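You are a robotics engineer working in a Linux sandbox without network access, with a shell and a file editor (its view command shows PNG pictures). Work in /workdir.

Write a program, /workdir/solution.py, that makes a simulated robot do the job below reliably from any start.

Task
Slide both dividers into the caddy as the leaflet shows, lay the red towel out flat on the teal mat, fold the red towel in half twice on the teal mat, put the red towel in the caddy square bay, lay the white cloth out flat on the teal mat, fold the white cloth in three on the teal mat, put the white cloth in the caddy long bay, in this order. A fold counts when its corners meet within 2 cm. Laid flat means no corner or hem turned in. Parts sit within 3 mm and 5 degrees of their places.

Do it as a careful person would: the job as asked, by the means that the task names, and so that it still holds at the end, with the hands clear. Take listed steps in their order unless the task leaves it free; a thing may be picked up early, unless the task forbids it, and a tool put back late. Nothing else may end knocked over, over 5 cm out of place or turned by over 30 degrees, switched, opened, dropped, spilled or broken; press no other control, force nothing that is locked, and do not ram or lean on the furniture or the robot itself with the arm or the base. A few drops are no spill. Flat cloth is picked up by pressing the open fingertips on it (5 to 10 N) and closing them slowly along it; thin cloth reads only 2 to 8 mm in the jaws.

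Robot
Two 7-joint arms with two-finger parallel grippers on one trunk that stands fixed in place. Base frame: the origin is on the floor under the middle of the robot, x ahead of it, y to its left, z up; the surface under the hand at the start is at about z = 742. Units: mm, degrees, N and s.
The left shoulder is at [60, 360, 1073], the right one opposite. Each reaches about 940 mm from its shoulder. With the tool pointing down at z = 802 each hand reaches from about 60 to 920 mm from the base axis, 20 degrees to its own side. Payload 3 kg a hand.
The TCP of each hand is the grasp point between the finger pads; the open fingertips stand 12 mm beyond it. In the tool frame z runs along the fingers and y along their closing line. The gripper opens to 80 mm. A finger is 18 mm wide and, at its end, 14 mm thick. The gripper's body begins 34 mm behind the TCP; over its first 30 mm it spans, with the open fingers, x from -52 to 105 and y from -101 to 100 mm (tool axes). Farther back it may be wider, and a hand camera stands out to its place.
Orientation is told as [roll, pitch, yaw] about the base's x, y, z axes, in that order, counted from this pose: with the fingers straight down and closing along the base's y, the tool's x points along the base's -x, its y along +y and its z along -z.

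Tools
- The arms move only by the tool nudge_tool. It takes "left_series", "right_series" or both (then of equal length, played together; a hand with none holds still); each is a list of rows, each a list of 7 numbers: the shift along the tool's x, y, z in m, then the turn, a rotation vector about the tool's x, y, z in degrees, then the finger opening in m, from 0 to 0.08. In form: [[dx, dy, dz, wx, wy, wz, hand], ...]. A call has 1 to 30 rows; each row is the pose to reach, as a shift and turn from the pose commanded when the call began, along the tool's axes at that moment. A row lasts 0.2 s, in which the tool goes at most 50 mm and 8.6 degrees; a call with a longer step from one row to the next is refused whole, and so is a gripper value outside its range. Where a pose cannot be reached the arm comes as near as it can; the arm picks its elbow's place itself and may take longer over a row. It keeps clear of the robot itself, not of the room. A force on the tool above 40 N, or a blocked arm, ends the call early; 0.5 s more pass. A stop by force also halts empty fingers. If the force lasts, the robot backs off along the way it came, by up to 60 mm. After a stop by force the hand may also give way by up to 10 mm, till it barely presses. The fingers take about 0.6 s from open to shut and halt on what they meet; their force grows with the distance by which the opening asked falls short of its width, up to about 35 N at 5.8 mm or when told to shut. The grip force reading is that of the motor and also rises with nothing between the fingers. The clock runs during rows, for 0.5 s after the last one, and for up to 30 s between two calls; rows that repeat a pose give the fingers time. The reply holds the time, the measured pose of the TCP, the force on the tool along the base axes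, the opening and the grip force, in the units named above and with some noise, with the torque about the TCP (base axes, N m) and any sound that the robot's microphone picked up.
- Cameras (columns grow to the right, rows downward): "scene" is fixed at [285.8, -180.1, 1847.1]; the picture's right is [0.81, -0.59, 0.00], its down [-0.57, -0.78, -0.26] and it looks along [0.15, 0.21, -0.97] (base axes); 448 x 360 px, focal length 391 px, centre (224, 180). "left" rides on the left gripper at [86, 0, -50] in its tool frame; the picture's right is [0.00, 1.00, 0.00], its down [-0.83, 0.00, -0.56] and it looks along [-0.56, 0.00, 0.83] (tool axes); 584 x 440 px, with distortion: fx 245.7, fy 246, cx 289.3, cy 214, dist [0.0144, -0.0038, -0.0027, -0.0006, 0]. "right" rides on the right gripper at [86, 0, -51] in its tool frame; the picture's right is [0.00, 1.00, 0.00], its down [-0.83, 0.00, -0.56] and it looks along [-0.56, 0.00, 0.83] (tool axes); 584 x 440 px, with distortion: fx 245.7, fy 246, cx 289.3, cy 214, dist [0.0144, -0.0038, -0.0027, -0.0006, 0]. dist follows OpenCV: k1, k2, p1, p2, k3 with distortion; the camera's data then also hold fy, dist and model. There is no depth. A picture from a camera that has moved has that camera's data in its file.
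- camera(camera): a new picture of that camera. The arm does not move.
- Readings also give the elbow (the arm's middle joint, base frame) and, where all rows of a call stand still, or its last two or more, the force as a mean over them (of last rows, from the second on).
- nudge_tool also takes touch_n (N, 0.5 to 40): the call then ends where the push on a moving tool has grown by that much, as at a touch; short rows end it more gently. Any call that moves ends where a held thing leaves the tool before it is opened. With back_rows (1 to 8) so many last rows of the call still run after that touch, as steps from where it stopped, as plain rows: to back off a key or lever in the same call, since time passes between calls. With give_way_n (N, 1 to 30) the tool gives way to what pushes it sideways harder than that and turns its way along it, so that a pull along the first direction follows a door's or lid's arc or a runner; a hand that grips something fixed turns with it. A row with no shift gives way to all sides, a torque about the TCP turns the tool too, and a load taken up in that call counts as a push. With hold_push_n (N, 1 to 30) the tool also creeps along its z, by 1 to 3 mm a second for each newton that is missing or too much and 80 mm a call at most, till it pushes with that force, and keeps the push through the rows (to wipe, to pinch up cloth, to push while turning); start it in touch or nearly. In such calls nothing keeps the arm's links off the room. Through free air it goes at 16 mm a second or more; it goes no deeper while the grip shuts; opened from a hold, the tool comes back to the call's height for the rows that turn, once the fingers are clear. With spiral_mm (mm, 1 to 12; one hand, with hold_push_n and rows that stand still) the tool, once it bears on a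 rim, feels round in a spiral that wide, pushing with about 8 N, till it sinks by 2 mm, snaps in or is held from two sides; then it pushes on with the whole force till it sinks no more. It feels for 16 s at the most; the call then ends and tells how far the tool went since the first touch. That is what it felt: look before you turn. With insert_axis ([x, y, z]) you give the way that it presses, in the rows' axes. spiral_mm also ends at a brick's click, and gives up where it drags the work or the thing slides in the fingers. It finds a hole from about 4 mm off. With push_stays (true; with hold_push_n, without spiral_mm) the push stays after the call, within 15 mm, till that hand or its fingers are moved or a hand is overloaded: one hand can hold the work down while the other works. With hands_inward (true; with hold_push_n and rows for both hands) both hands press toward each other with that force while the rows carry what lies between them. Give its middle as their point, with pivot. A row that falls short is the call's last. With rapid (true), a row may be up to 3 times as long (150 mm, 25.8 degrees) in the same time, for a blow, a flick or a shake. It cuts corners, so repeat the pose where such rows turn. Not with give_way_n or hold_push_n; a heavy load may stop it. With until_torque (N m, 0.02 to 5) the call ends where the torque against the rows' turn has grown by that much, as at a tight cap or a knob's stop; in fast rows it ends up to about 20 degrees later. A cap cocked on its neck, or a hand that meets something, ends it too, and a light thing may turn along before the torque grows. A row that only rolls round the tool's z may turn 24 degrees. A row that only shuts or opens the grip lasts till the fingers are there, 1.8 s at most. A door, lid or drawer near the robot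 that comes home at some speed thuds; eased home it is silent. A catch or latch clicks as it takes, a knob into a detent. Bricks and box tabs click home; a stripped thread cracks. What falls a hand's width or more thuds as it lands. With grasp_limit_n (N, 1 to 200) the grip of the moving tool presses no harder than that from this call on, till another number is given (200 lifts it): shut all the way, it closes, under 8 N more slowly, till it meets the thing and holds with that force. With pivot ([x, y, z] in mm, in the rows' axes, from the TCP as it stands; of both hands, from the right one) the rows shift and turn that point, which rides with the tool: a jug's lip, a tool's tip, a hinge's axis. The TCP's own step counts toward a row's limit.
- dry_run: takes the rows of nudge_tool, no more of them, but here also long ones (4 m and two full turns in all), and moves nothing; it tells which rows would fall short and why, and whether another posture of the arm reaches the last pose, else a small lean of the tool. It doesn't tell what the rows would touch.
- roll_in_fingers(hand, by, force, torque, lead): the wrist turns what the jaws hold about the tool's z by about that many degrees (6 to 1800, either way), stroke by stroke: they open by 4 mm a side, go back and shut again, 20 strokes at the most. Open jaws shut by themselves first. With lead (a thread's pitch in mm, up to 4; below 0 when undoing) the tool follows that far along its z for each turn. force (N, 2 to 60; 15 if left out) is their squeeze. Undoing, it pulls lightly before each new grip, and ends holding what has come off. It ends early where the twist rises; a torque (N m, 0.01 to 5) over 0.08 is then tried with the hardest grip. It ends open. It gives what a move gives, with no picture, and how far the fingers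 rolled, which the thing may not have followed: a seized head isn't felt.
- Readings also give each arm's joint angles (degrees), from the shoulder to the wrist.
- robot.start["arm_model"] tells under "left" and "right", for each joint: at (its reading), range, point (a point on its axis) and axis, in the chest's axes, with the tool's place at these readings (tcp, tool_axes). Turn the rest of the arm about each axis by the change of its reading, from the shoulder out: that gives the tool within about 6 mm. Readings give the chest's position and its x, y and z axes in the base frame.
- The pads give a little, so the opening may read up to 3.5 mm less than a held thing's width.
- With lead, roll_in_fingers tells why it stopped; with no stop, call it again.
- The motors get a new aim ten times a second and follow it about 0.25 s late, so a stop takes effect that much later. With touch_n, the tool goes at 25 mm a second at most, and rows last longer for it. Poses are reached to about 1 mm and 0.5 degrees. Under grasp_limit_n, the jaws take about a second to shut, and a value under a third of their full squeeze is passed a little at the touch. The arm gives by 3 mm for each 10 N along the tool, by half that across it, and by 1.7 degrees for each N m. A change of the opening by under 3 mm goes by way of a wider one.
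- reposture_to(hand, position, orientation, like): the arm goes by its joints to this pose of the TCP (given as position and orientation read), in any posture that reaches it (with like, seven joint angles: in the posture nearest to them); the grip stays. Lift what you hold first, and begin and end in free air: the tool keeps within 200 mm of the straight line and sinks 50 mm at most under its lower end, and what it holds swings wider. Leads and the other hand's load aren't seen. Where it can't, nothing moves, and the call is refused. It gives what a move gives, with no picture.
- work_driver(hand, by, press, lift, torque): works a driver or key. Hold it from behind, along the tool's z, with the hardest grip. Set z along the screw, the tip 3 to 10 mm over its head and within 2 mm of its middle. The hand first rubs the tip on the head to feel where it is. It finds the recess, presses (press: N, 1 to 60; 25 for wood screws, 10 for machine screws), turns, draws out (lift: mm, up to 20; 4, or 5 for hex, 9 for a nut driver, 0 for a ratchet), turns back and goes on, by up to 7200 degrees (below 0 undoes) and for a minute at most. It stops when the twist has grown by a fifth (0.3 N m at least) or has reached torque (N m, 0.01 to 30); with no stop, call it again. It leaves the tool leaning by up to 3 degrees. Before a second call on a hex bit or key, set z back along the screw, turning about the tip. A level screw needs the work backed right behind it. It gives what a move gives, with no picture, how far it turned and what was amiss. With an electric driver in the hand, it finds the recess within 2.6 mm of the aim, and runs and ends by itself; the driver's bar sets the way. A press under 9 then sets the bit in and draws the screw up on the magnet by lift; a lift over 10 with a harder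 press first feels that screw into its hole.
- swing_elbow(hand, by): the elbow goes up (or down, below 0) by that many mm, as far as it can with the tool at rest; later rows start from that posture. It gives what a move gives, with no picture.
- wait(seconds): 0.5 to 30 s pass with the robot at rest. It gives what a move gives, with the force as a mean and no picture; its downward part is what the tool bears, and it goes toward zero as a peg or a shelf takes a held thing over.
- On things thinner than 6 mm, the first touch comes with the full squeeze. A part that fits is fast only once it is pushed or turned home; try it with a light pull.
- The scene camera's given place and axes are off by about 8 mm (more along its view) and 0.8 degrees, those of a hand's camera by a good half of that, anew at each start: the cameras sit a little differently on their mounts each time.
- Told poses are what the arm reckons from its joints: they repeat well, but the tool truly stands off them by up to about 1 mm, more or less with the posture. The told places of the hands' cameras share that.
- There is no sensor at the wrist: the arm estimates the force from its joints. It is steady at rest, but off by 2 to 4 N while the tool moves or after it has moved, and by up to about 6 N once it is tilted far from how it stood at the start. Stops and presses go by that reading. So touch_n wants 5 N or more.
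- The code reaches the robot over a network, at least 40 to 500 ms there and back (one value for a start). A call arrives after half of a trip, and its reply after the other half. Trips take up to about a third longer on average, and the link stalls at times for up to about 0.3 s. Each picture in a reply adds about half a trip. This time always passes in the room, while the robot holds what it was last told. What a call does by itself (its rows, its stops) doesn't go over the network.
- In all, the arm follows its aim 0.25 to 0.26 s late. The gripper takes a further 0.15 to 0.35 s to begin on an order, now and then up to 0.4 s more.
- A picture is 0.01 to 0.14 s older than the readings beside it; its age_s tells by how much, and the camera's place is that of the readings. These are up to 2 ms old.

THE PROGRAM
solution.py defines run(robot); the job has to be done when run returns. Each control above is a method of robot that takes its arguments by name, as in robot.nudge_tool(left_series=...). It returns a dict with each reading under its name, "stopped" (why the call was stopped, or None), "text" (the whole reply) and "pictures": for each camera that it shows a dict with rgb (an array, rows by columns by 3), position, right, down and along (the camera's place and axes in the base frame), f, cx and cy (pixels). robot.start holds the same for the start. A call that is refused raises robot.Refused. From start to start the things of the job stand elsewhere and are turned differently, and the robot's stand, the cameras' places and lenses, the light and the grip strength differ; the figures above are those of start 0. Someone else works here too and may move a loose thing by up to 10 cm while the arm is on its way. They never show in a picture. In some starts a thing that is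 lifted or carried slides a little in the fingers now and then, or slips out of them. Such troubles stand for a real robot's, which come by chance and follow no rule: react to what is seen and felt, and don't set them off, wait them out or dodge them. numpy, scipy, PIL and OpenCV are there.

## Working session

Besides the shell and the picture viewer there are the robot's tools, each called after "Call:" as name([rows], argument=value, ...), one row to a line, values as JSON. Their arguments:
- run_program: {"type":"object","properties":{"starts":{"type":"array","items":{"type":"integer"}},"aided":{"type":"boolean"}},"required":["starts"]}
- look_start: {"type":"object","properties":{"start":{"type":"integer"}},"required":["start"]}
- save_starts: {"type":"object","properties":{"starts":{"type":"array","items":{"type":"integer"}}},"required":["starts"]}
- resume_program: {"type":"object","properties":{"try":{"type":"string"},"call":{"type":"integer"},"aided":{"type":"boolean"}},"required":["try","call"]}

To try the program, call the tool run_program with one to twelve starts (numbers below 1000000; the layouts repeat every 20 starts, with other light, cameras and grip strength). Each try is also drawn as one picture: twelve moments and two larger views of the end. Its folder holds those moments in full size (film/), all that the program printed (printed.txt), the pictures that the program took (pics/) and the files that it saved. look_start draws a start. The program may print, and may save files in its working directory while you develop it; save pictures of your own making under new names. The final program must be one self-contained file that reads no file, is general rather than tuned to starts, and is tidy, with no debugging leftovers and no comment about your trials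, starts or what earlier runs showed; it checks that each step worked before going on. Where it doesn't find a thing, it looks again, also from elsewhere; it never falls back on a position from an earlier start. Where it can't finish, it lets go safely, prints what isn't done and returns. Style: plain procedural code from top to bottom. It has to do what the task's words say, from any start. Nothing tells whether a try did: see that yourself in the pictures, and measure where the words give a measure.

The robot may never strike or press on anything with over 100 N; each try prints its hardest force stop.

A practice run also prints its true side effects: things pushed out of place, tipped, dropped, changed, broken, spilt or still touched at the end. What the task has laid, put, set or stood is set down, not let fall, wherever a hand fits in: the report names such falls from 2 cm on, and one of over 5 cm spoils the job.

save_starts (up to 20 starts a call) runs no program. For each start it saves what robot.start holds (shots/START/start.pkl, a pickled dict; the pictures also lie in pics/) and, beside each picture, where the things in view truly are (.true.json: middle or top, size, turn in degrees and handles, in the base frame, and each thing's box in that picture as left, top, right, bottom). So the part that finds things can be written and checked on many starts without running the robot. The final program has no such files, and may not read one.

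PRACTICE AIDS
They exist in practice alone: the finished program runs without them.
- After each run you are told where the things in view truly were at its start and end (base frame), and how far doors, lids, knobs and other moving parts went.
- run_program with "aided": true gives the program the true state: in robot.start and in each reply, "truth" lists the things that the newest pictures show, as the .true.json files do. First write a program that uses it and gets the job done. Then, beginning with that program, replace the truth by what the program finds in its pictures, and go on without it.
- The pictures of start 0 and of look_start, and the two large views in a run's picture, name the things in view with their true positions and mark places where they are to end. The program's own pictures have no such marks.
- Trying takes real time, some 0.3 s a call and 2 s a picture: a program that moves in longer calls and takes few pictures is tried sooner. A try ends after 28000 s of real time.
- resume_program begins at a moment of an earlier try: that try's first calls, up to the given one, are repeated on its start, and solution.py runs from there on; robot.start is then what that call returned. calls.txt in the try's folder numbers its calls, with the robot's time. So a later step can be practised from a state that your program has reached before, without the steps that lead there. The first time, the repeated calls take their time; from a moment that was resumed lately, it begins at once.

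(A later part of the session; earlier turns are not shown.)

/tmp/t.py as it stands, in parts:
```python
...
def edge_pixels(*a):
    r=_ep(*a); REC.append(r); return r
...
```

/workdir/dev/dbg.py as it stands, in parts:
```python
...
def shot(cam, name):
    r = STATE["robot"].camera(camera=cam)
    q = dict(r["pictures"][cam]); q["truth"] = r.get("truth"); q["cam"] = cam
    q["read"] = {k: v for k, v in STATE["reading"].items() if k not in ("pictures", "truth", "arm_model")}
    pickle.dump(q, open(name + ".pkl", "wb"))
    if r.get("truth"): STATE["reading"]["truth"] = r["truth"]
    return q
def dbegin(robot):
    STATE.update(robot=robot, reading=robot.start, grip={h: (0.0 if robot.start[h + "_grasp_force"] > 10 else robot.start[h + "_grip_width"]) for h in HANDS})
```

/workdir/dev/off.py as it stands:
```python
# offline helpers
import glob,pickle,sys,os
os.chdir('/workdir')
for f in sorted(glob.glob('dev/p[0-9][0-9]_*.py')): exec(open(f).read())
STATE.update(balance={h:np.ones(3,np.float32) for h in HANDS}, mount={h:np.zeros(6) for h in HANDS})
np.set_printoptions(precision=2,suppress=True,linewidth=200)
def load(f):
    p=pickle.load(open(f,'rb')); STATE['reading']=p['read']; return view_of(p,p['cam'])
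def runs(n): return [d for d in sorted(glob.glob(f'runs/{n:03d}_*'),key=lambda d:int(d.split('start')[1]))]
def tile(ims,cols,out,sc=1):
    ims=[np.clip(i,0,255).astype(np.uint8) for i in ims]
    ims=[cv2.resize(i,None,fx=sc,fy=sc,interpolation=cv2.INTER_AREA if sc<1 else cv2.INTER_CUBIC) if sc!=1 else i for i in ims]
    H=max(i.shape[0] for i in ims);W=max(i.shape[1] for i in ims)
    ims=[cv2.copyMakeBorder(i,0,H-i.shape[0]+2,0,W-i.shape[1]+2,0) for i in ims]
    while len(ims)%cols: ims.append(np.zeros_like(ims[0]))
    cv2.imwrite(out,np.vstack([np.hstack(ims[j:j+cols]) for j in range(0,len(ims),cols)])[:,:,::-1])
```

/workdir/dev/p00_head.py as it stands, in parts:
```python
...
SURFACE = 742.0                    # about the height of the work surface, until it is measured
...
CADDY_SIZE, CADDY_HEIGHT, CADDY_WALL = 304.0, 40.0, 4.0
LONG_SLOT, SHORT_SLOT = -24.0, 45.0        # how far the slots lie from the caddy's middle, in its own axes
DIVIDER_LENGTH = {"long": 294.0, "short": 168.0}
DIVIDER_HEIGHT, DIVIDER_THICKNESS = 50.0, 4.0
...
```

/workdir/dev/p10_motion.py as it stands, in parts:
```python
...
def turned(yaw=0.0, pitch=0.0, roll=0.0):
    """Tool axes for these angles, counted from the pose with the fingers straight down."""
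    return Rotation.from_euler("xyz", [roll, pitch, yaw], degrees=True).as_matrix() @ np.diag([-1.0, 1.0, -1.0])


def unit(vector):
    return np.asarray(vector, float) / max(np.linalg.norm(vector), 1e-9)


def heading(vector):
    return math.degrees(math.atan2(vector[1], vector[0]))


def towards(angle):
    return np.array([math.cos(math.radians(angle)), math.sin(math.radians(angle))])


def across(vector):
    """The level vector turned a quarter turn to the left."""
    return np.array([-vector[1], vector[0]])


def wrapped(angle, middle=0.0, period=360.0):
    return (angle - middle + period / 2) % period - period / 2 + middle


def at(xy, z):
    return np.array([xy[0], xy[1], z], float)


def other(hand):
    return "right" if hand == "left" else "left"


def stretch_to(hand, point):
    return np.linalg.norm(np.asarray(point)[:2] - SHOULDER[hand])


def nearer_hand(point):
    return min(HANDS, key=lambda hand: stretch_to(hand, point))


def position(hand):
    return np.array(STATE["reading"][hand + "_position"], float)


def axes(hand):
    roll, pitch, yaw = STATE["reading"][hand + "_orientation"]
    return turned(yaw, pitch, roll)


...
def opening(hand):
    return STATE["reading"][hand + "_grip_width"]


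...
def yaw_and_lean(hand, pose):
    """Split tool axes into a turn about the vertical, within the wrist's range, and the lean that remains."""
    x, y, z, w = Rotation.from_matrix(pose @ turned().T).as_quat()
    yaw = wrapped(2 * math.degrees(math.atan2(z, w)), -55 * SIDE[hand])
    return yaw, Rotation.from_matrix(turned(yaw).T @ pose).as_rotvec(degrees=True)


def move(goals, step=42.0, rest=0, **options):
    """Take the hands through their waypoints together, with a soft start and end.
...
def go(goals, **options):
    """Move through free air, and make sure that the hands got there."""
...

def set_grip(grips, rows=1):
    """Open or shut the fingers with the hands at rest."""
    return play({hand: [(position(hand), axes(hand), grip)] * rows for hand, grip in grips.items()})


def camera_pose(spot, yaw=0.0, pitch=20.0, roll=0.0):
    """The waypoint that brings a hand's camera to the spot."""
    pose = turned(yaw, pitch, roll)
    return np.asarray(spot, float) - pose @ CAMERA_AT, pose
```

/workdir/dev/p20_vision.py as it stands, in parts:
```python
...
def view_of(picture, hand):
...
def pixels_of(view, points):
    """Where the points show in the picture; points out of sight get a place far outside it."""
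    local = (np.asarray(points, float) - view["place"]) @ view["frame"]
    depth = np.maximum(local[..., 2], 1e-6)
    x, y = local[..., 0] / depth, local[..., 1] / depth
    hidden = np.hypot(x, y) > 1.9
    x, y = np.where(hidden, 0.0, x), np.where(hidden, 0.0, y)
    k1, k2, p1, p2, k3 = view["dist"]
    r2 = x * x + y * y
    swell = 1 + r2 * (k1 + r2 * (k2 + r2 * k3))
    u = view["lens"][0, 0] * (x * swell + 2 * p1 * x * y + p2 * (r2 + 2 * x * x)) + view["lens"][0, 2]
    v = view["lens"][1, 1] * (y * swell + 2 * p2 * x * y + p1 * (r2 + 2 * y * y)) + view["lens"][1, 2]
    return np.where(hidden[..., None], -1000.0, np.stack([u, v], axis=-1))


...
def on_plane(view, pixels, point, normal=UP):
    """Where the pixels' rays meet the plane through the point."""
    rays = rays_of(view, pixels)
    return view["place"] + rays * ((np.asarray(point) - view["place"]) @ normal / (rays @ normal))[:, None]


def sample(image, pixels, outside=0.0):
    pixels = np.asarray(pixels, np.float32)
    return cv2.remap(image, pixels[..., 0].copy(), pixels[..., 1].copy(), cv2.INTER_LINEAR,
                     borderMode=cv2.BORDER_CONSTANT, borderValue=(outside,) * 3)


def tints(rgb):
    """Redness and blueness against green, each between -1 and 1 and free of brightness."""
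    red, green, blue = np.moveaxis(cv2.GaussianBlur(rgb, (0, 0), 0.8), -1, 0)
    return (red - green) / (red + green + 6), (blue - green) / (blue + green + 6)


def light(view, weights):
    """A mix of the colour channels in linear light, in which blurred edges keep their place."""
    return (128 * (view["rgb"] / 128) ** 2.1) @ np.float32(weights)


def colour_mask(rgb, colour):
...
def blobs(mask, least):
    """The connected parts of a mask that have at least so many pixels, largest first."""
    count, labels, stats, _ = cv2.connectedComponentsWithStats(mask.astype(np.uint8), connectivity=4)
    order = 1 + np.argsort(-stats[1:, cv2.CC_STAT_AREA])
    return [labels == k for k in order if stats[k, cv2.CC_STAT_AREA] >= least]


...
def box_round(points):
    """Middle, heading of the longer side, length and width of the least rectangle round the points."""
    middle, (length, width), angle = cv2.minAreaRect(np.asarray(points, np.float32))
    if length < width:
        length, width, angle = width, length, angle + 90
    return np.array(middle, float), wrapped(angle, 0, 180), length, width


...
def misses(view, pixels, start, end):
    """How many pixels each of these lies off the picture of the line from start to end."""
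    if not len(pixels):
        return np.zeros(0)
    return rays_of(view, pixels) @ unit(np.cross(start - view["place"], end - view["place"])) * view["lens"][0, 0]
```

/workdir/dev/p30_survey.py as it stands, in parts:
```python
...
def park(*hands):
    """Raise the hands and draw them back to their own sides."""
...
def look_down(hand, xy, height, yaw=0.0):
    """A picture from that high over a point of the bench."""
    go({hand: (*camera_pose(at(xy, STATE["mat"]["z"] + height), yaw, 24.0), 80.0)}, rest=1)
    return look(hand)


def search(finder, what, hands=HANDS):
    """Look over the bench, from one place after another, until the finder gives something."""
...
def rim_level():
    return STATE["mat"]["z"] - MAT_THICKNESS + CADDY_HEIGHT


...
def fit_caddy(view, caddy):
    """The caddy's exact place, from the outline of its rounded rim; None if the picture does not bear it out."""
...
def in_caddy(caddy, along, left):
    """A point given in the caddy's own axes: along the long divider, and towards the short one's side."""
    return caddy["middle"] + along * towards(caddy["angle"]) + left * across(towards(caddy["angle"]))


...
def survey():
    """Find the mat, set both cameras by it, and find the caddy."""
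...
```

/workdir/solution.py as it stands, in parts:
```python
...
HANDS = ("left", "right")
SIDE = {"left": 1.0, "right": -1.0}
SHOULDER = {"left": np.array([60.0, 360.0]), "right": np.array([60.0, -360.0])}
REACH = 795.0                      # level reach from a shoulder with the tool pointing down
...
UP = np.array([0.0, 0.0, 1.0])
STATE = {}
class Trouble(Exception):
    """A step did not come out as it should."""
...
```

View /workdir/v/m.png

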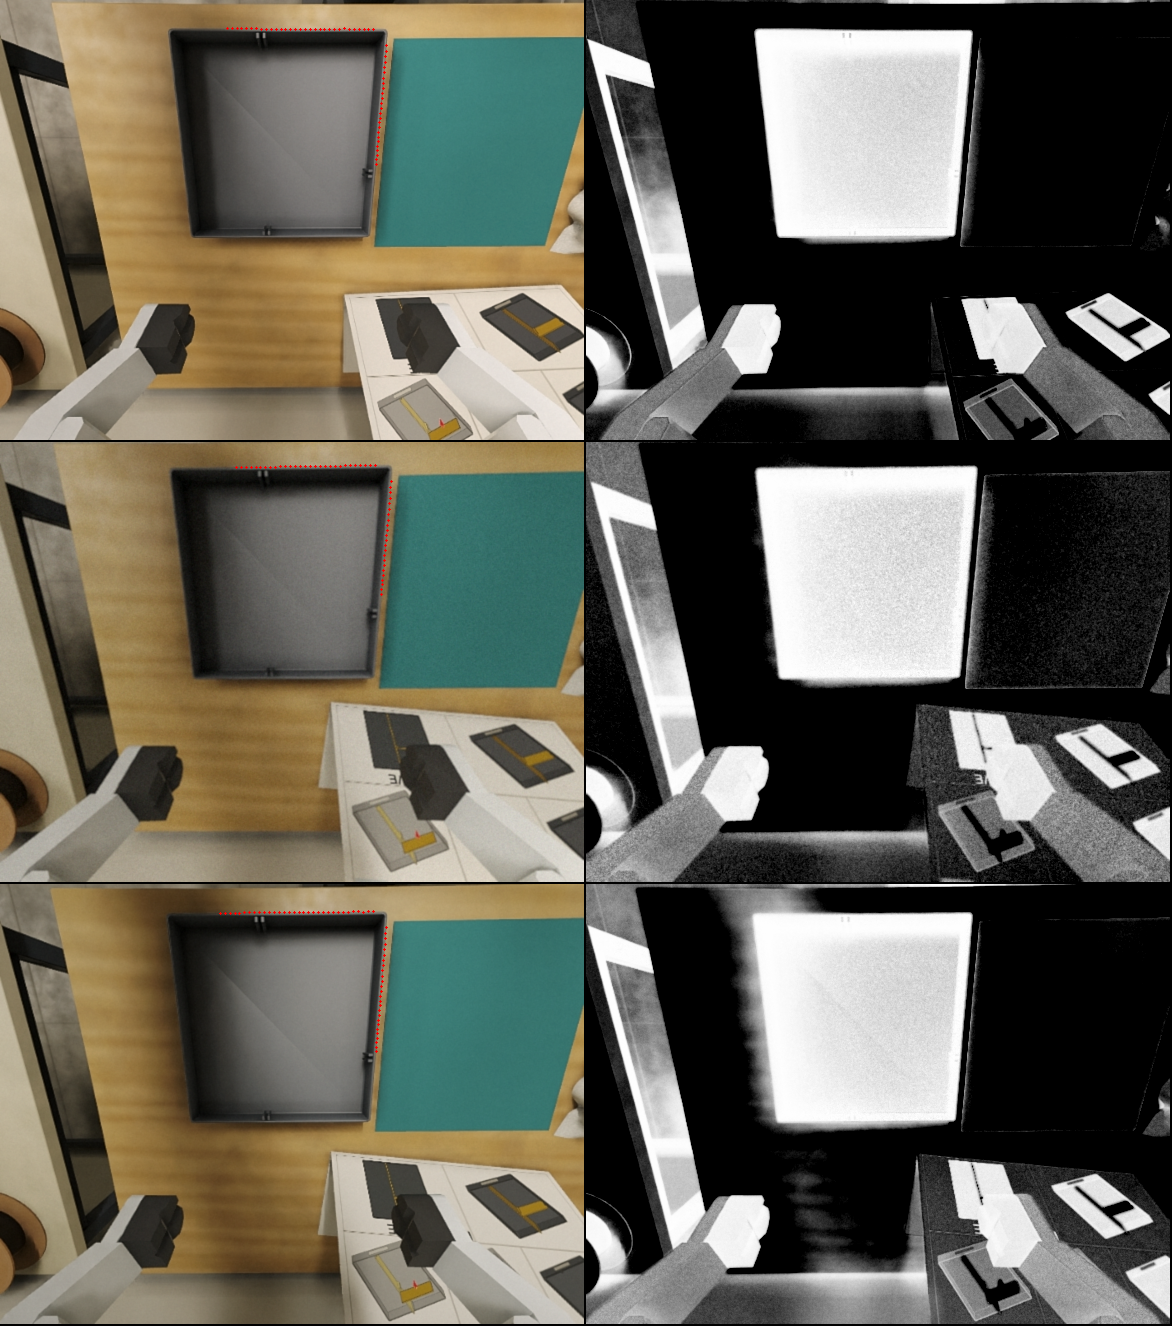

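```bash
cd /workdir/dev && python3 - <<'EOF'
s=open('p20_vision.py').read()
s=s.replace('''    hidden = np.hypot(x, y) > 1.9
    x, y = np.where(hidden, 0.0, x), np.where(hidden, 0.0, y)
''','''    excess = np.maximum(np.hypot(x, y) / 1.9, 1.0)
    x, y = x / excess, y / excess
''').replace("return np.where(hidden[..., None], -1000.0, np.stack([u, v], axis=-1))","return np.stack([u, v], axis=-1)").replace("get a place far outside it","get a place outside it")
open('p20_vision.py','w').write(s)
s=open('p10_motion.py').read()
s=s.replace("-55 * SIDE[hand]","-70 * SIDE[hand]")
s=s.replace('''def set_grip(''','''def settle(hand, place, pose):
    """Bring a hand to a pose as exactly as the arm allows."""
    for _ in range(4):
        why = move({hand: (place, pose)}, step=15.0, rest=1)
        if why:
            raise Trouble(why)
        if np.linalg.norm(position(hand) - place) < 0.35 and Rotation.from_matrix(axes(hand).T @ pose).magnitude() < 0.003:
            return


def set_grip(''')
open('p10_motion.py','w').write(s)
EOF
cat > p40_dividers.py <<'EOF'


# ---------------------------------------------------------------- the dividers
# A plate is a dict of its middle, its length and its frame: along it, through it, and up its height.

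def standing_plate(kind, xy, angle, top):
    return {"middle": at(xy, top - DIVIDER_HEIGHT / 2), "length": DIVIDER_LENGTH[kind],
            "frame": Rotation.from_euler("z", angle, degrees=True).as_matrix()}


def plate_point(plate, along=0.0, through=0.0, up=0.0):
    return plate["middle"] + plate["frame"] @ [along, through, up]


def shifted(plate, change):
    """The plate shifted along and turned about its own axes."""
    return dict(plate, middle=plate_point(plate, *change[:3]),
                frame=plate["frame"] @ Rotation.from_rotvec(change[3:], degrees=True).as_matrix())


def seated_plate(kind):
    """Where the leaflet has this divider."""
    caddy = STATE["caddy"]
    top = rim_level() - CADDY_HEIGHT + CADDY_WALL + DIVIDER_HEIGHT
    if kind == "long":
        return standing_plate(kind, in_caddy(caddy, 0, LONG_SLOT), caddy["angle"], top)
    left = (LONG_SLOT + DIVIDER_THICKNESS / 2 + CADDY_SIZE / 2 - CADDY_WALL) / 2
    return standing_plate(kind, in_caddy(caddy, SHORT_SLOT, left), caddy["angle"] - 90, top)


def fit_plate(view, plate, free, reaches=(9, 3, 2), lowest=-math.inf):
    """Fit the plate to its yellow outline above the lowest level, changing only the free ones of its six freedoms.

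    Returns the plate and how many points of the outline agree with it.
    """
    half = np.array([plate["length"], DIVIDER_THICKNESS, DIVIDER_HEIGHT]) / 2
    signal = light(view, (0, 0.2, -1))
    near_yellow = ndimage.binary_dilation(colour_mask(view["rgb"], "yellow"), iterations=2).astype(np.float32)
    for reach in reaches:
        eye = (view["place"] - plate["middle"]) @ plate["frame"]
        edges = []
        for (a, b, run), sign_a, sign_b in itertools.product(((0, 1, 2), (1, 2, 0), (2, 0, 1)), (-1, 1), (-1, 1)):
            if (sign_a * eye[a] > half[a]) == (sign_b * eye[b] > half[b]):
                continue
            ends = np.zeros((2, 3))
            ends[:, a], ends[:, b], ends[:, run] = sign_a * half[a], sign_b * half[b], (-half[run], half[run])
            start, end = (plate_point(plate, *point) for point in ends)
            if min(start[2], end[2]) < lowest:
                ends[:, 2] = np.maximum(ends[:, 2], lowest - plate["middle"][2])
                start, end = (plate_point(plate, *point) for point in ends)
                if run != 2:
                    continue
            if run != 1:
                pixels = edge_pixels(view, signal, start, end, unit(plate["middle"] - (start + end) / 2), reach, 1.0)
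                if len(pixels):
                    edges.append((ends, pixels[sample(near_yellow, pixels[None])[0] > 0.5]))

        def moved(values):
            change = np.zeros(6)
            change[list(free)] = values
            return shifted(plate, change)

        def errors(values):
            trial = moved(values)
            return np.concatenate([values / 30] + [misses(view, pixels, plate_point(trial, *ends[0]), plate_point(trial, *ends[1]))
                                                   for ends, pixels in edges])

        best = least_squares(errors, np.zeros(len(free)), loss="cauchy", f_scale=max(0.6, reach / 6)).x
        agreeing = int(np.sum(np.abs(errors(best)[len(free):]) < 1.0))
        plate = moved(best)
    return plate, agreeing


def spot_divider(view, kind):
    """The rough place of the divider's upper edge, taking it to be standing, and the breadth it shows."""
    top = seated_plate(kind)["middle"][2] + DIVIDER_HEIGHT / 2
    for part in blobs(ndimage.binary_closing(colour_mask(view["rgb"], "yellow") & (view["free"] > 0)), 120):
        points = on_plane(view, np.argwhere(part)[:, ::-1], top * UP)[:, :2]
        middle, angle, length, width = box_round(points)
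        if 0.8 < length / DIVIDER_LENGTH[kind] < 1.1 and width < 80:
            sideways = across(towards(angle))
            middle = middle + sideways * np.sign((middle - view["place"][:2]) @ sideways) * max(width / 2 - 2, 0)
            return standing_plate(kind, middle, angle, top), width
    return None


def find_divider(kind):
    """Find the divider; the long one's frame is turned so that its ribs lie as they must in the caddy."""
    plate, _ = search(lambda view: spot_divider(view, kind), kind + " divider")
    hand = nearer_hand(plate["middle"])
    for height in (370, 420):
        view = look_down(hand, plate["middle"][:2] - [20, 0], height)
        plate, width = spot_divider(view, kind) or (plate, None)
        if width is None:
            continue
        if width > 30:
            raise Trouble("the divider lies flat")
        plate, agreeing = fit_plate(view, plate, (0, 1, 5), (4, 2))
        if agreeing < 30:
            continue
        if kind == "long":
            blueness = tints(view["rgb"])[1]
            ways = [shifted(plate, [0, 0, 0, 0, 0, turn]) for turn in (0, 180)]
            ribs = [sample(blueness, pixels_of(view, [[plate_point(way, SHORT_SLOT + along, through, 6)
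                                                       for along in (-5, -4, 4, 5) for through in (5, 6, 7)]])).mean()
                    for way in ways]
            log("ribs", np.array(ribs) * 10)  #D
            plate = ways[int(np.argmin(ribs))]
        return plate
    raise Trouble(f"the {kind} divider was not made out")


def in_hand(hand, plate):
    return dict(plate, middle=(plate["middle"] - position(hand)) @ axes(hand), frame=axes(hand).T @ plate["frame"])


def out_of_hand(hand, held):
    return dict(held, middle=position(hand) + axes(hand) @ held["middle"], frame=axes(hand) @ held["frame"])


def hand_for(held, plate, raised=0.0):
    """The waypoint that puts the held plate in the given one's place, or so much above it."""
    pose = plate["frame"] @ held["frame"].T
    return plate["middle"] + raised * UP - pose @ held["middle"], pose


def check_holding(hand, what):
    if opening(hand) < 0.8:
        raise Trouble(f"the {what} is not in the fingers")


def take_divider(hand, plate, goal):
    """Grip the standing plate by its upper edge, at a spot that the hand can also bring to the goal, and lift it."""
    options = []
    for along, turn in itertools.product(np.arange(-plate["length"] / 2 + 42, plate["length"] / 2 - 41, 7.0), (0, 180)):
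        if plate["length"] > 200 and abs(along - SHORT_SLOT) < 24:
            continue
        yaws = [wrapped(heading(each["frame"][:, 0]) + turn, -70 * SIDE[hand]) for each in (plate, goal)]
        stretch = max(stretch_to(hand, plate_point(each, along)) for each in (plate, goal))
        options.append((abs(along) + 10 * max(stretch - REACH + 8, 0) + sum(abs(yaw + 40 * SIDE[hand]) for yaw in yaws),
                        along, yaws[0]))
    _, along, yaw = min(options)
    spot = plate_point(plate, along, 0, DIVIDER_HEIGHT / 2 - 11)
    go({hand: (spot + 70 * UP, turned(yaw), 24.0)})
    if move({hand: (spot,)}, step=14.0, rest=1):
        raise Trouble("the fingers met something over the divider")
    set_grip({hand: 0.0}, 2)
    check_holding(hand, "divider")
    held = in_hand(hand, plate)
    held["middle"][1] = 0.0
    held["frame"] = np.round(held["frame"])
    go({hand: (spot + 70 * UP,)}, step=15.0)
    return held


def look_from_side(hand, held):
    """Measure with the other hand's camera how far along, how high and how level the plate sits in the fingers."""
    sideways = axes(hand)[:, 1] * -SIDE[hand] * np.sign(axes(hand)[1, 1])
    spot = position(hand) + 320 * sideways + 190 * UP
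    go({other(hand): (*camera_pose(spot, heading(-sideways), -24.0), 80.0)}, rest=1)
    view = look(other(hand))
    plate, agreeing = fit_plate(view, out_of_hand(hand, held), (0, 2, 4), (24, 9, 3, 2))
    run, down = axes(hand)[:, 0], axes(hand)[:, 2]
    face = position(hand) + 16 * sideways
    flanks = [edge_pixels(view, light(view, (0, 0, 1)), face + side * 9 * run - 8 * down, face + side * 9 * run + 6 * down,
                          -side * run, 4, 1.0) for side in (-1, 1)]
    if agreeing < 50 or min(len(flank) for flank in flanks) < 10:
        raise Trouble("the divider was not made out in the fingers")
    offset = np.mean([np.median((on_plane(view, flank, face, sideways) - face) @ run) for flank in flanks])
    new = in_hand(hand, dict(plate, middle=plate["middle"] - offset * run))
    log("side", agreeing, "finger off", offset, "d", new["middle"] - held["middle"], Rotation.from_matrix(new["frame"] @ held["frame"].T).as_rotvec(degrees=True))  #D
    return new


def look_along(hand, held):
    """Measure the caddy, and the plate's line, in one picture of the holding hand's own camera."""
    view = look(hand)
    caddy = fit_caddy(view, STATE["caddy"])
    plate, agreeing = fit_plate(view, out_of_hand(hand, held), (1, 5), (9, 3, 2))
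    log("along", agreeing, caddy and (caddy["middle"].round(2).tolist(), round(caddy["angle"], 2)), "d", (in_hand(hand, plate)["middle"] - held["middle"]).round(2).tolist(), Rotation.from_matrix(in_hand(hand, plate)["frame"] @ held["frame"].T).as_rotvec(degrees=True).round(2).tolist())  #D
    if caddy is None:
        return None
    STATE["caddy"] = caddy
    return in_hand(hand, plate) if agreeing >= 15 else held


def plate_width(view):
    """How broad the held plate shows to its own hand's camera, which changes at once if it shifts in the fingers."""
    return colour_mask(view["rgb"], "yellow")[60:160, 200:380].sum() / 100


def slide_in(hand, kind, held):
    """Lower the held divider into its slots, aiming afresh whenever it catches."""
    depth = CADDY_HEIGHT - CADDY_WALL
    for along, through, turn in ((0, 0, 0), (0, 0, 0), (0.7, 0, 0.2), (-0.7, 0, -0.2), (0, 0.8, 0), (0, -0.8, 0),
                                 (0.7, 0.6, -0.2), (-0.7, -0.6, 0.2)):
        hover, pose = hand_for(held, seated_plate(kind), depth + 36)
        go({hand: [(at(position(hand), hover[2]),), (hover, turned())]}, step=30.0)
        check_holding(hand, "divider")
        held = look_from_side(hand, held)
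        hover, pose = hand_for(held, seated_plate(kind), depth + 36)
        go({hand: (hover + 16 * pose[:, 0], pose)}, step=30.0, rest=1)
        seen = look_along(hand, held)
        if seen is None:
            raise Trouble("the caddy moved")
        held = seen
        goal = shifted(seated_plate(kind), [along, through, 0, 0, 0, turn])
        if kind == "short":
            go({hand: [hand_for(held, shifted(goal, [-2.5, 0, 0, 0, 0, 0]), raised) for raised in (depth + 24, depth + 7)]},
               step=15.0)
        else:
            go({hand: hand_for(held, goal, depth + 14)}, step=15.0)
        settle(hand, *hand_for(held, goal, depth + 3))
        show("settled", [hand]); log("want", hand_for(held, goal, depth + 3)[0])  #D
        before = plate_width(look(hand))
        why = move({hand: hand_for(held, goal, depth - 12)}, step=3.0, touch_n=9)
        after = plate_width(look(hand))
        show("entered", [hand]); log("width", before, after); tshow(kind + " divider")  #D
        if why or abs(after - before) > 0.05 * before:
            continue
        move({hand: hand_for(held, goal, -1.5)}, step=5.0, touch_n=9)
        show("bottom", [hand]); tshow(kind + " divider")  #D
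        if out_of_hand(hand, held)["middle"][2] - goal["middle"][2] < 3:
            return
    raise Trouble(f"the {kind} divider does not go into its slots")


def is_seated(hand, kind):
    """Whether the divider's upper edge runs where it should, seen slantwise."""
    goal = seated_plate(kind)
    sideways = goal["frame"][:2, 1] * np.sign((SHOULDER[hand] - goal["middle"][:2]) @ goal["frame"][:2, 1])
    spot = at(goal["middle"][:2] + 190 * sideways, goal["middle"][2] + 260)
    go({hand: [(at(position(hand), max(position(hand)[2], spot[2] - 150)),), (*camera_pose(spot, heading(-sideways), 5.0), 80.0)]}, rest=1)
    view = look(hand)
    plate, agreeing = fit_plate(view, goal, (0, 2, 4), (6, 3, 2), rim_level() + 2)
    rises = [plate_point(plate, end)[2] - goal["middle"][2] for end in (-goal["length"] / 2, goal["length"] / 2)]
    log("seated?", agreeing, np.array(rises), (plate["middle"] - goal["middle"]) @ goal["frame"])  #D
    return agreeing >= 25 and max(np.abs(rises)) < 2.5


def fit_divider(kind):
    for _ in range(4):
        try:
            plate = find_divider(kind)
            hand = nearer_hand(plate["middle"])
            park(other(hand))
            held = take_divider(hand, plate, seated_plate(kind))
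            slide_in(hand, kind, held)
            set_grip({hand: 20.0})
            go({hand: (position(hand) + 60 * UP,)})
            park(other(hand))
            if is_seated(hand, kind):
                return
        except Trouble as trouble:
            print(f"{kind} divider: {trouble}")
            log("TROUBLE", trouble); show(); shot("scene", f"trouble{int(STATE['reading']['time'])}"); tshow(kind + " divider"); tshow("caddy")  #D
            set_grip({hand: 40.0 for hand in HANDS})
            park(*HANDS)
    raise Trouble(f"the {kind} divider is not in its place")
EOF
cat >> dbg.py <<'EOF'
    STATE.update(balance={h: np.ones(3, np.float32) for h in HANDS}, mount={h: np.zeros(6) for h in HANDS}, mat={"z": SURFACE})
_N = [0]
def look(hand):
    _N[0] += 1
    r = STATE["robot"].camera(camera=hand)
    q = dict(r["pictures"][hand]); q["truth"] = r.get("truth"); q["cam"] = hand
    q["read"] = {k: v for k, v in STATE["reading"].items() if k not in ("pictures", "truth", "arm_model")}
    q["state"] = {k: v for k, v in STATE.items() if k not in ("robot", "reading")}
    import sys
    q["caller"] = [sys._getframe(k).f_code.co_name for k in (1, 2)]
    pickle.dump(q, open("v%03d.pkl" % _N[0], "wb"))
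    if r.get("truth"): STATE["reading"]["truth"] = r["truth"]
    log("look", _N[0], hand, *q["caller"])
    return view_of(q, hand)
EOF
cat >> off.py <<'EOF'
def log(*a): print(*[np.round(x, 1).tolist() if isinstance(x, (np.ndarray, float, np.floating)) else x for x in a])
def show(*a): pass
def tshow(*a): pass
def loadv(d,n):
    p=pickle.load(open(f'{d}/v{n:03d}.pkl','rb')); STATE.update(p['state']); STATE['reading']=p['read']
    v=view_of(p,p['cam']); v['truth']={t['name']:t for t in p['truth'] or []}; v['caller']=p['caller']; return v
def calls(d): return [(int(l.split()[2]),l.split()[3:]) for l in open(d+'/log.txt') if l.split()[1:2]==['look']]
EOF
cat > e5.py <<'EOF'
def run(robot):
    dbegin(robot)
    try:
        survey()
        log(STATE['mat'],STATE['caddy'],STATE['mount'])
        fit_divider('long'); log('LONG DONE')
        fit_divider('short'); log('SHORT DONE')
    except Trouble as t:
        print('FAILED',t)
EOF
cat > mk.sh <<'EOF'
#!/bin/bash
cd /workdir/dev; cat p[0-8][0-9]_*.py dbg.py $@ > ../solution.py; python3 -m py_compile ../solution.py; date
EOF
chmod +x mk.sh; ./mk.sh e5.py; cd ..; python3 /tmp/t.py | grep -c fail
```

```text
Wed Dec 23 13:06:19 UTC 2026
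0
```

Call:
run_program(starts=[1,3,8,13], aided=true)

```text
start 1: the program ran to its end; ended at 110 s after 62 calls; force stops 0; side effects: none; picture: runs/006_start1/film.png
truly, at the start (base frame, mm): long divider middle [510.0, 476.0, 769.0], turned -90.0 degrees; short divider middle [510.0, 417.0, 769.0], turned -90.0 degrees; red towel middle [449.0, 310.0, 756.0], its own corners [[382.0, 377.0, 753.0], [386.0, 243.0, 742.0], [508.0, 230.0, 749.0], [533.0, 359.0, 741.0]], 31% lying open; teal mat top [525.0, 40.0, 742.0], turned -90.0 degrees; caddy square bay top [458.0, -232.0, 744.0], turned -90.0 degrees; white cloth middle [624.0, 300.0, 755.0], its own corners [[575.0, 381.0, 741.0], [577.0, 242.0, 741.0], [705.0, 212.0, 741.0], [681.0, 391.0, 741.0]], 36% lying open; caddy long bay top [510.0, -382.0, 744.0], turned -90.0 degrees; caddy middle [510.0, -295.0, 760.0], turned -90.0 degrees; leaflet middle [869.0, -161.0, 873.0], turned -82.0 degrees; stock carton middle [915.0, 500.0, 795.0], turned -94.0 degrees
truly, at the end (base frame, mm): long divider middle [510.0, 476.0, 769.0], turned -90.0 degrees; short divider middle [510.0, 417.0, 769.0], turned -90.0 degrees; red towel middle [449.0, 310.0, 756.0], its own corners [[382.0, 377.0, 753.0], [386.0, 243.0, 742.0], [508.0, 230.0, 749.0], [533.0, 359.0, 741.0]], 31% lying open; teal mat top [525.0, 40.0, 742.0], turned -90.0 degrees; caddy square bay top [458.0, -232.0, 744.0], turned -90.0 degrees; white cloth middle [624.0, 300.0, 755.0], its own corners [[575.0, 381.0, 741.0], [577.0, 242.0, 741.0], [705.0, 212.0, 741.0], [681.0, 391.0, 741.0]], 36% lying open; caddy long bay top [510.0, -382.0, 744.0], turned -90.0 degrees; caddy middle [510.0, -295.0, 760.0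], turned -90.0 degrees
long divider: the long divider was not made out
long divider: the long divider was not made out
long divider: the long divider was not made out
long divider: the long divider was not made out
FAILED the long divider is not in its place

start 3: the program ran to its end; ended at 88 s after 62 calls; force stops 0; side effects: none; picture: runs/006_start3/film.png
truly, at the start (base frame, mm): long divider middle [510.0, 476.0, 769.0], turned -90.0 degrees; short divider middle [510.0, 417.0, 769.0], turned -90.0 degrees; red towel middle [449.0, 309.0, 756.0], its own corners [[382.0, 377.0, 753.0], [386.0, 242.0, 742.0], [508.0, 230.0, 749.0], [533.0, 359.0, 741.0]], 31% lying open; teal mat top [525.0, 40.0, 742.0], turned -90.0 degrees; caddy square bay top [457.0, -232.0, 744.0], turned -90.0 degrees; white cloth middle [624.0, 300.0, 755.0], its own corners [[575.0, 381.0, 741.0], [577.0, 242.0, 741.0], [705.0, 211.0, 741.0], [681.0, 391.0, 741.0]], 36% lying open; caddy long bay top [510.0, -382.0, 744.0], turned -90.0 degrees; caddy middle [510.0, -295.0, 760.0], turned -90.0 degrees; leaflet middle [865.0, 2.0, 873.0], turned -102.0 degrees; stock carton middle [915.0, 500.0, 795.0], turned -94.0 degrees
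truly, at the end (base frame, mm): long divider middle [510.0, 476.0, 769.0], turned -90.0 degrees; short divider middle [510.0, 417.0, 769.0], turned -90.0 degrees; red towel middle [449.0, 309.0, 756.0], its own corners [[382.0, 377.0, 753.0], [386.0, 242.0, 742.0], [508.0, 230.0, 749.0], [533.0, 359.0, 741.0]], 31% lying open; teal mat top [525.0, 40.0, 742.0], turned -90.0 degrees; caddy square bay top [457.0, -232.0, 744.0], turned -90.0 degrees; white cloth middle [624.0, 300.0, 755.0], its own corners [[575.0, 381.0, 741.0], [577.0, 242.0, 741.0], [705.0, 211.0, 741.0], [681.0, 391.0, 741.0]], 36% lying open; caddy long bay top [510.0, -382.0, 744.0], turned -90.0 degrees; caddy middle [510.0, -295.0, 760.0], turned -90.0 degrees
long divider: the long divider was not made out
long divider: the long divider was not made out
long divider: the long divider was not made out
long divider: the long divider was not made out
FAILED the long divider is not in its place

start 8: the program ran to its end; ended at 203 s after 125 calls; force stops 0; side effects: none; picture: runs/006_start8/film.png
truly, at the start (base frame, mm): long divider middle [510.0, 476.0, 769.0], turned -90.0 degrees; short divider middle [510.0, 417.0, 769.0], turned -90.0 degrees; red towel middle [449.0, 310.0, 756.0], its own corners [[382.0, 377.0, 753.0], [386.0, 243.0, 742.0], [508.0, 230.0, 749.0], [533.0, 359.0, 741.0]], 31% lying open; teal mat top [525.0, 40.0, 742.0], turned -90.0 degrees; caddy square bay top [458.0, -232.0, 744.0], turned -90.0 degrees; white cloth middle [624.0, 300.0, 755.0], its own corners [[575.0, 381.0, 741.0], [577.0, 242.0, 741.0], [705.0, 212.0, 741.0], [681.0, 391.0, 741.0]], 36% lying open; caddy long bay top [510.0, -382.0, 744.0], turned -90.0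 degrees; caddy middle [510.0, -295.0, 760.0], turned -90.0 degrees
truly, at the end (base frame, mm): long divider middle [502.0, -315.0, 787.0], turned -90.0 degrees; short divider middle [510.0, 417.0, 769.0], turned -90.0 degrees; red towel middle [449.0, 310.0, 756.0], its own corners [[382.0, 377.0, 753.0], [386.0, 243.0, 742.0], [508.0, 230.0, 749.0], [533.0, 359.0, 741.0]], 31% lying open; teal mat top [525.0, 40.0, 742.0], turned -90.0 degrees; caddy square bay top [458.0, -232.0, 744.0], turned -90.0 degrees; white cloth middle [624.0, 300.0, 755.0], its own corners [[575.0, 381.0, 741.0], [577.0, 242.0, 741.0], [705.0, 212.0, 741.0], [681.0, 391.0, 741.0]], 36% lying open; caddy long bay top [510.0, -382.0, 744.0], turned -90.0 degrees; caddy middle [510.0, -295.0, 760.0], turned -90.0 degrees
long divider: the long divider was not made out
long divider: the long divider was not made out
long divider: the divider was not made out in the fingers
long divider: the long divider was not made out
FAILED the long divider is not in its place

start 13: the program ran to its end; ended at 85 s after 62 calls; force stops 0; side effects: none; picture: runs/006_start13/film.png
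truly, at the start (base frame, mm): long divider middle [510.0, 476.0, 769.0], turned -90.0 degrees; short divider middle [510.0, 417.0, 769.0], turned -90.0 degrees; red towel middle [449.0, 310.0, 756.0], its own corners [[382.0, 377.0, 753.0], [386.0, 243.0, 742.0], [508.0, 230.0, 749.0], [533.0, 359.0, 741.0]], 31% lying open; teal mat top [525.0, 40.0, 742.0], turned -90.0 degrees; caddy square bay top [458.0, -232.0, 744.0], turned -90.0 degrees; white cloth middle [624.0, 300.0, 755.0], its own corners [[575.0, 381.0, 741.0], [577.0, 242.0, 741.0], [705.0, 212.0, 741.0], [681.0, 391.0, 741.0]], 36% lying open; caddy long bay top [510.0, -382.0, 744.0], turned -90.0 degrees; leaflet middle [813.0, -125.0, 873.0], turned -96.0 degrees; caddy middle [510.0, -295.0, 760.0], turned -90.0 degrees
truly, at the end (base frame, mm): long divider middle [510.0, 476.0, 769.0], turned -90.0 degrees; short divider middle [510.0, 417.0, 769.0], turned -90.0 degrees; red towel middle [449.0, 310.0, 756.0], its own corners [[382.0, 377.0, 753.0], [386.0, 243.0, 742.0], [508.0, 230.0, 749.0], [533.0, 359.0, 741.0]], 31% lying open; teal mat top [525.0, 40.0, 742.0], turned -90.0 degrees; caddy square bay top [458.0, -232.0, 744.0], turned -90.0 degrees; white cloth middle [624.0, 300.0, 755.0], its own corners [[575.0, 381.0, 741.0], [577.0, 242.0, 741.0], [705.0, 212.0, 741.0], [681.0, 391.0, 741.0]], 36% lying open; caddy long bay top [510.0, -382.0, 744.0], turned -90.0 degrees; caddy middle [510.0, -295.0, 760.0], turned -90.0 degrees
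long divider: the long divider was not made out
long divider: the long divider was not made out
long divider: the long divider was not made out
long divider: the long divider was not made out
FAILED the long divider is not in its place
```

```bash
cd /workdir; ls; ls dev runs
```

```text
__pycache__
dev
pics
runs
shots
solution.py
start0
v
dev:
dbg.py
e1.py
e2.py
e3.py
e4.py
e5.py
lib0.py
mk.sh
mont.py
off.py
p00_head.py
p10_motion.py
p20_vision.py
p30_survey.py
p40_dividers.py

runs:
002_start0
003_start11
004_start1
004_start11
004_start2
004_start3
005_start0
005_start10
005_start13
005_start15
005_start18
005_start19
005_start4
005_start5
005_start6
005_start7
005_start8
005_start9
006_start1
006_start13
006_start3
006_start8
```

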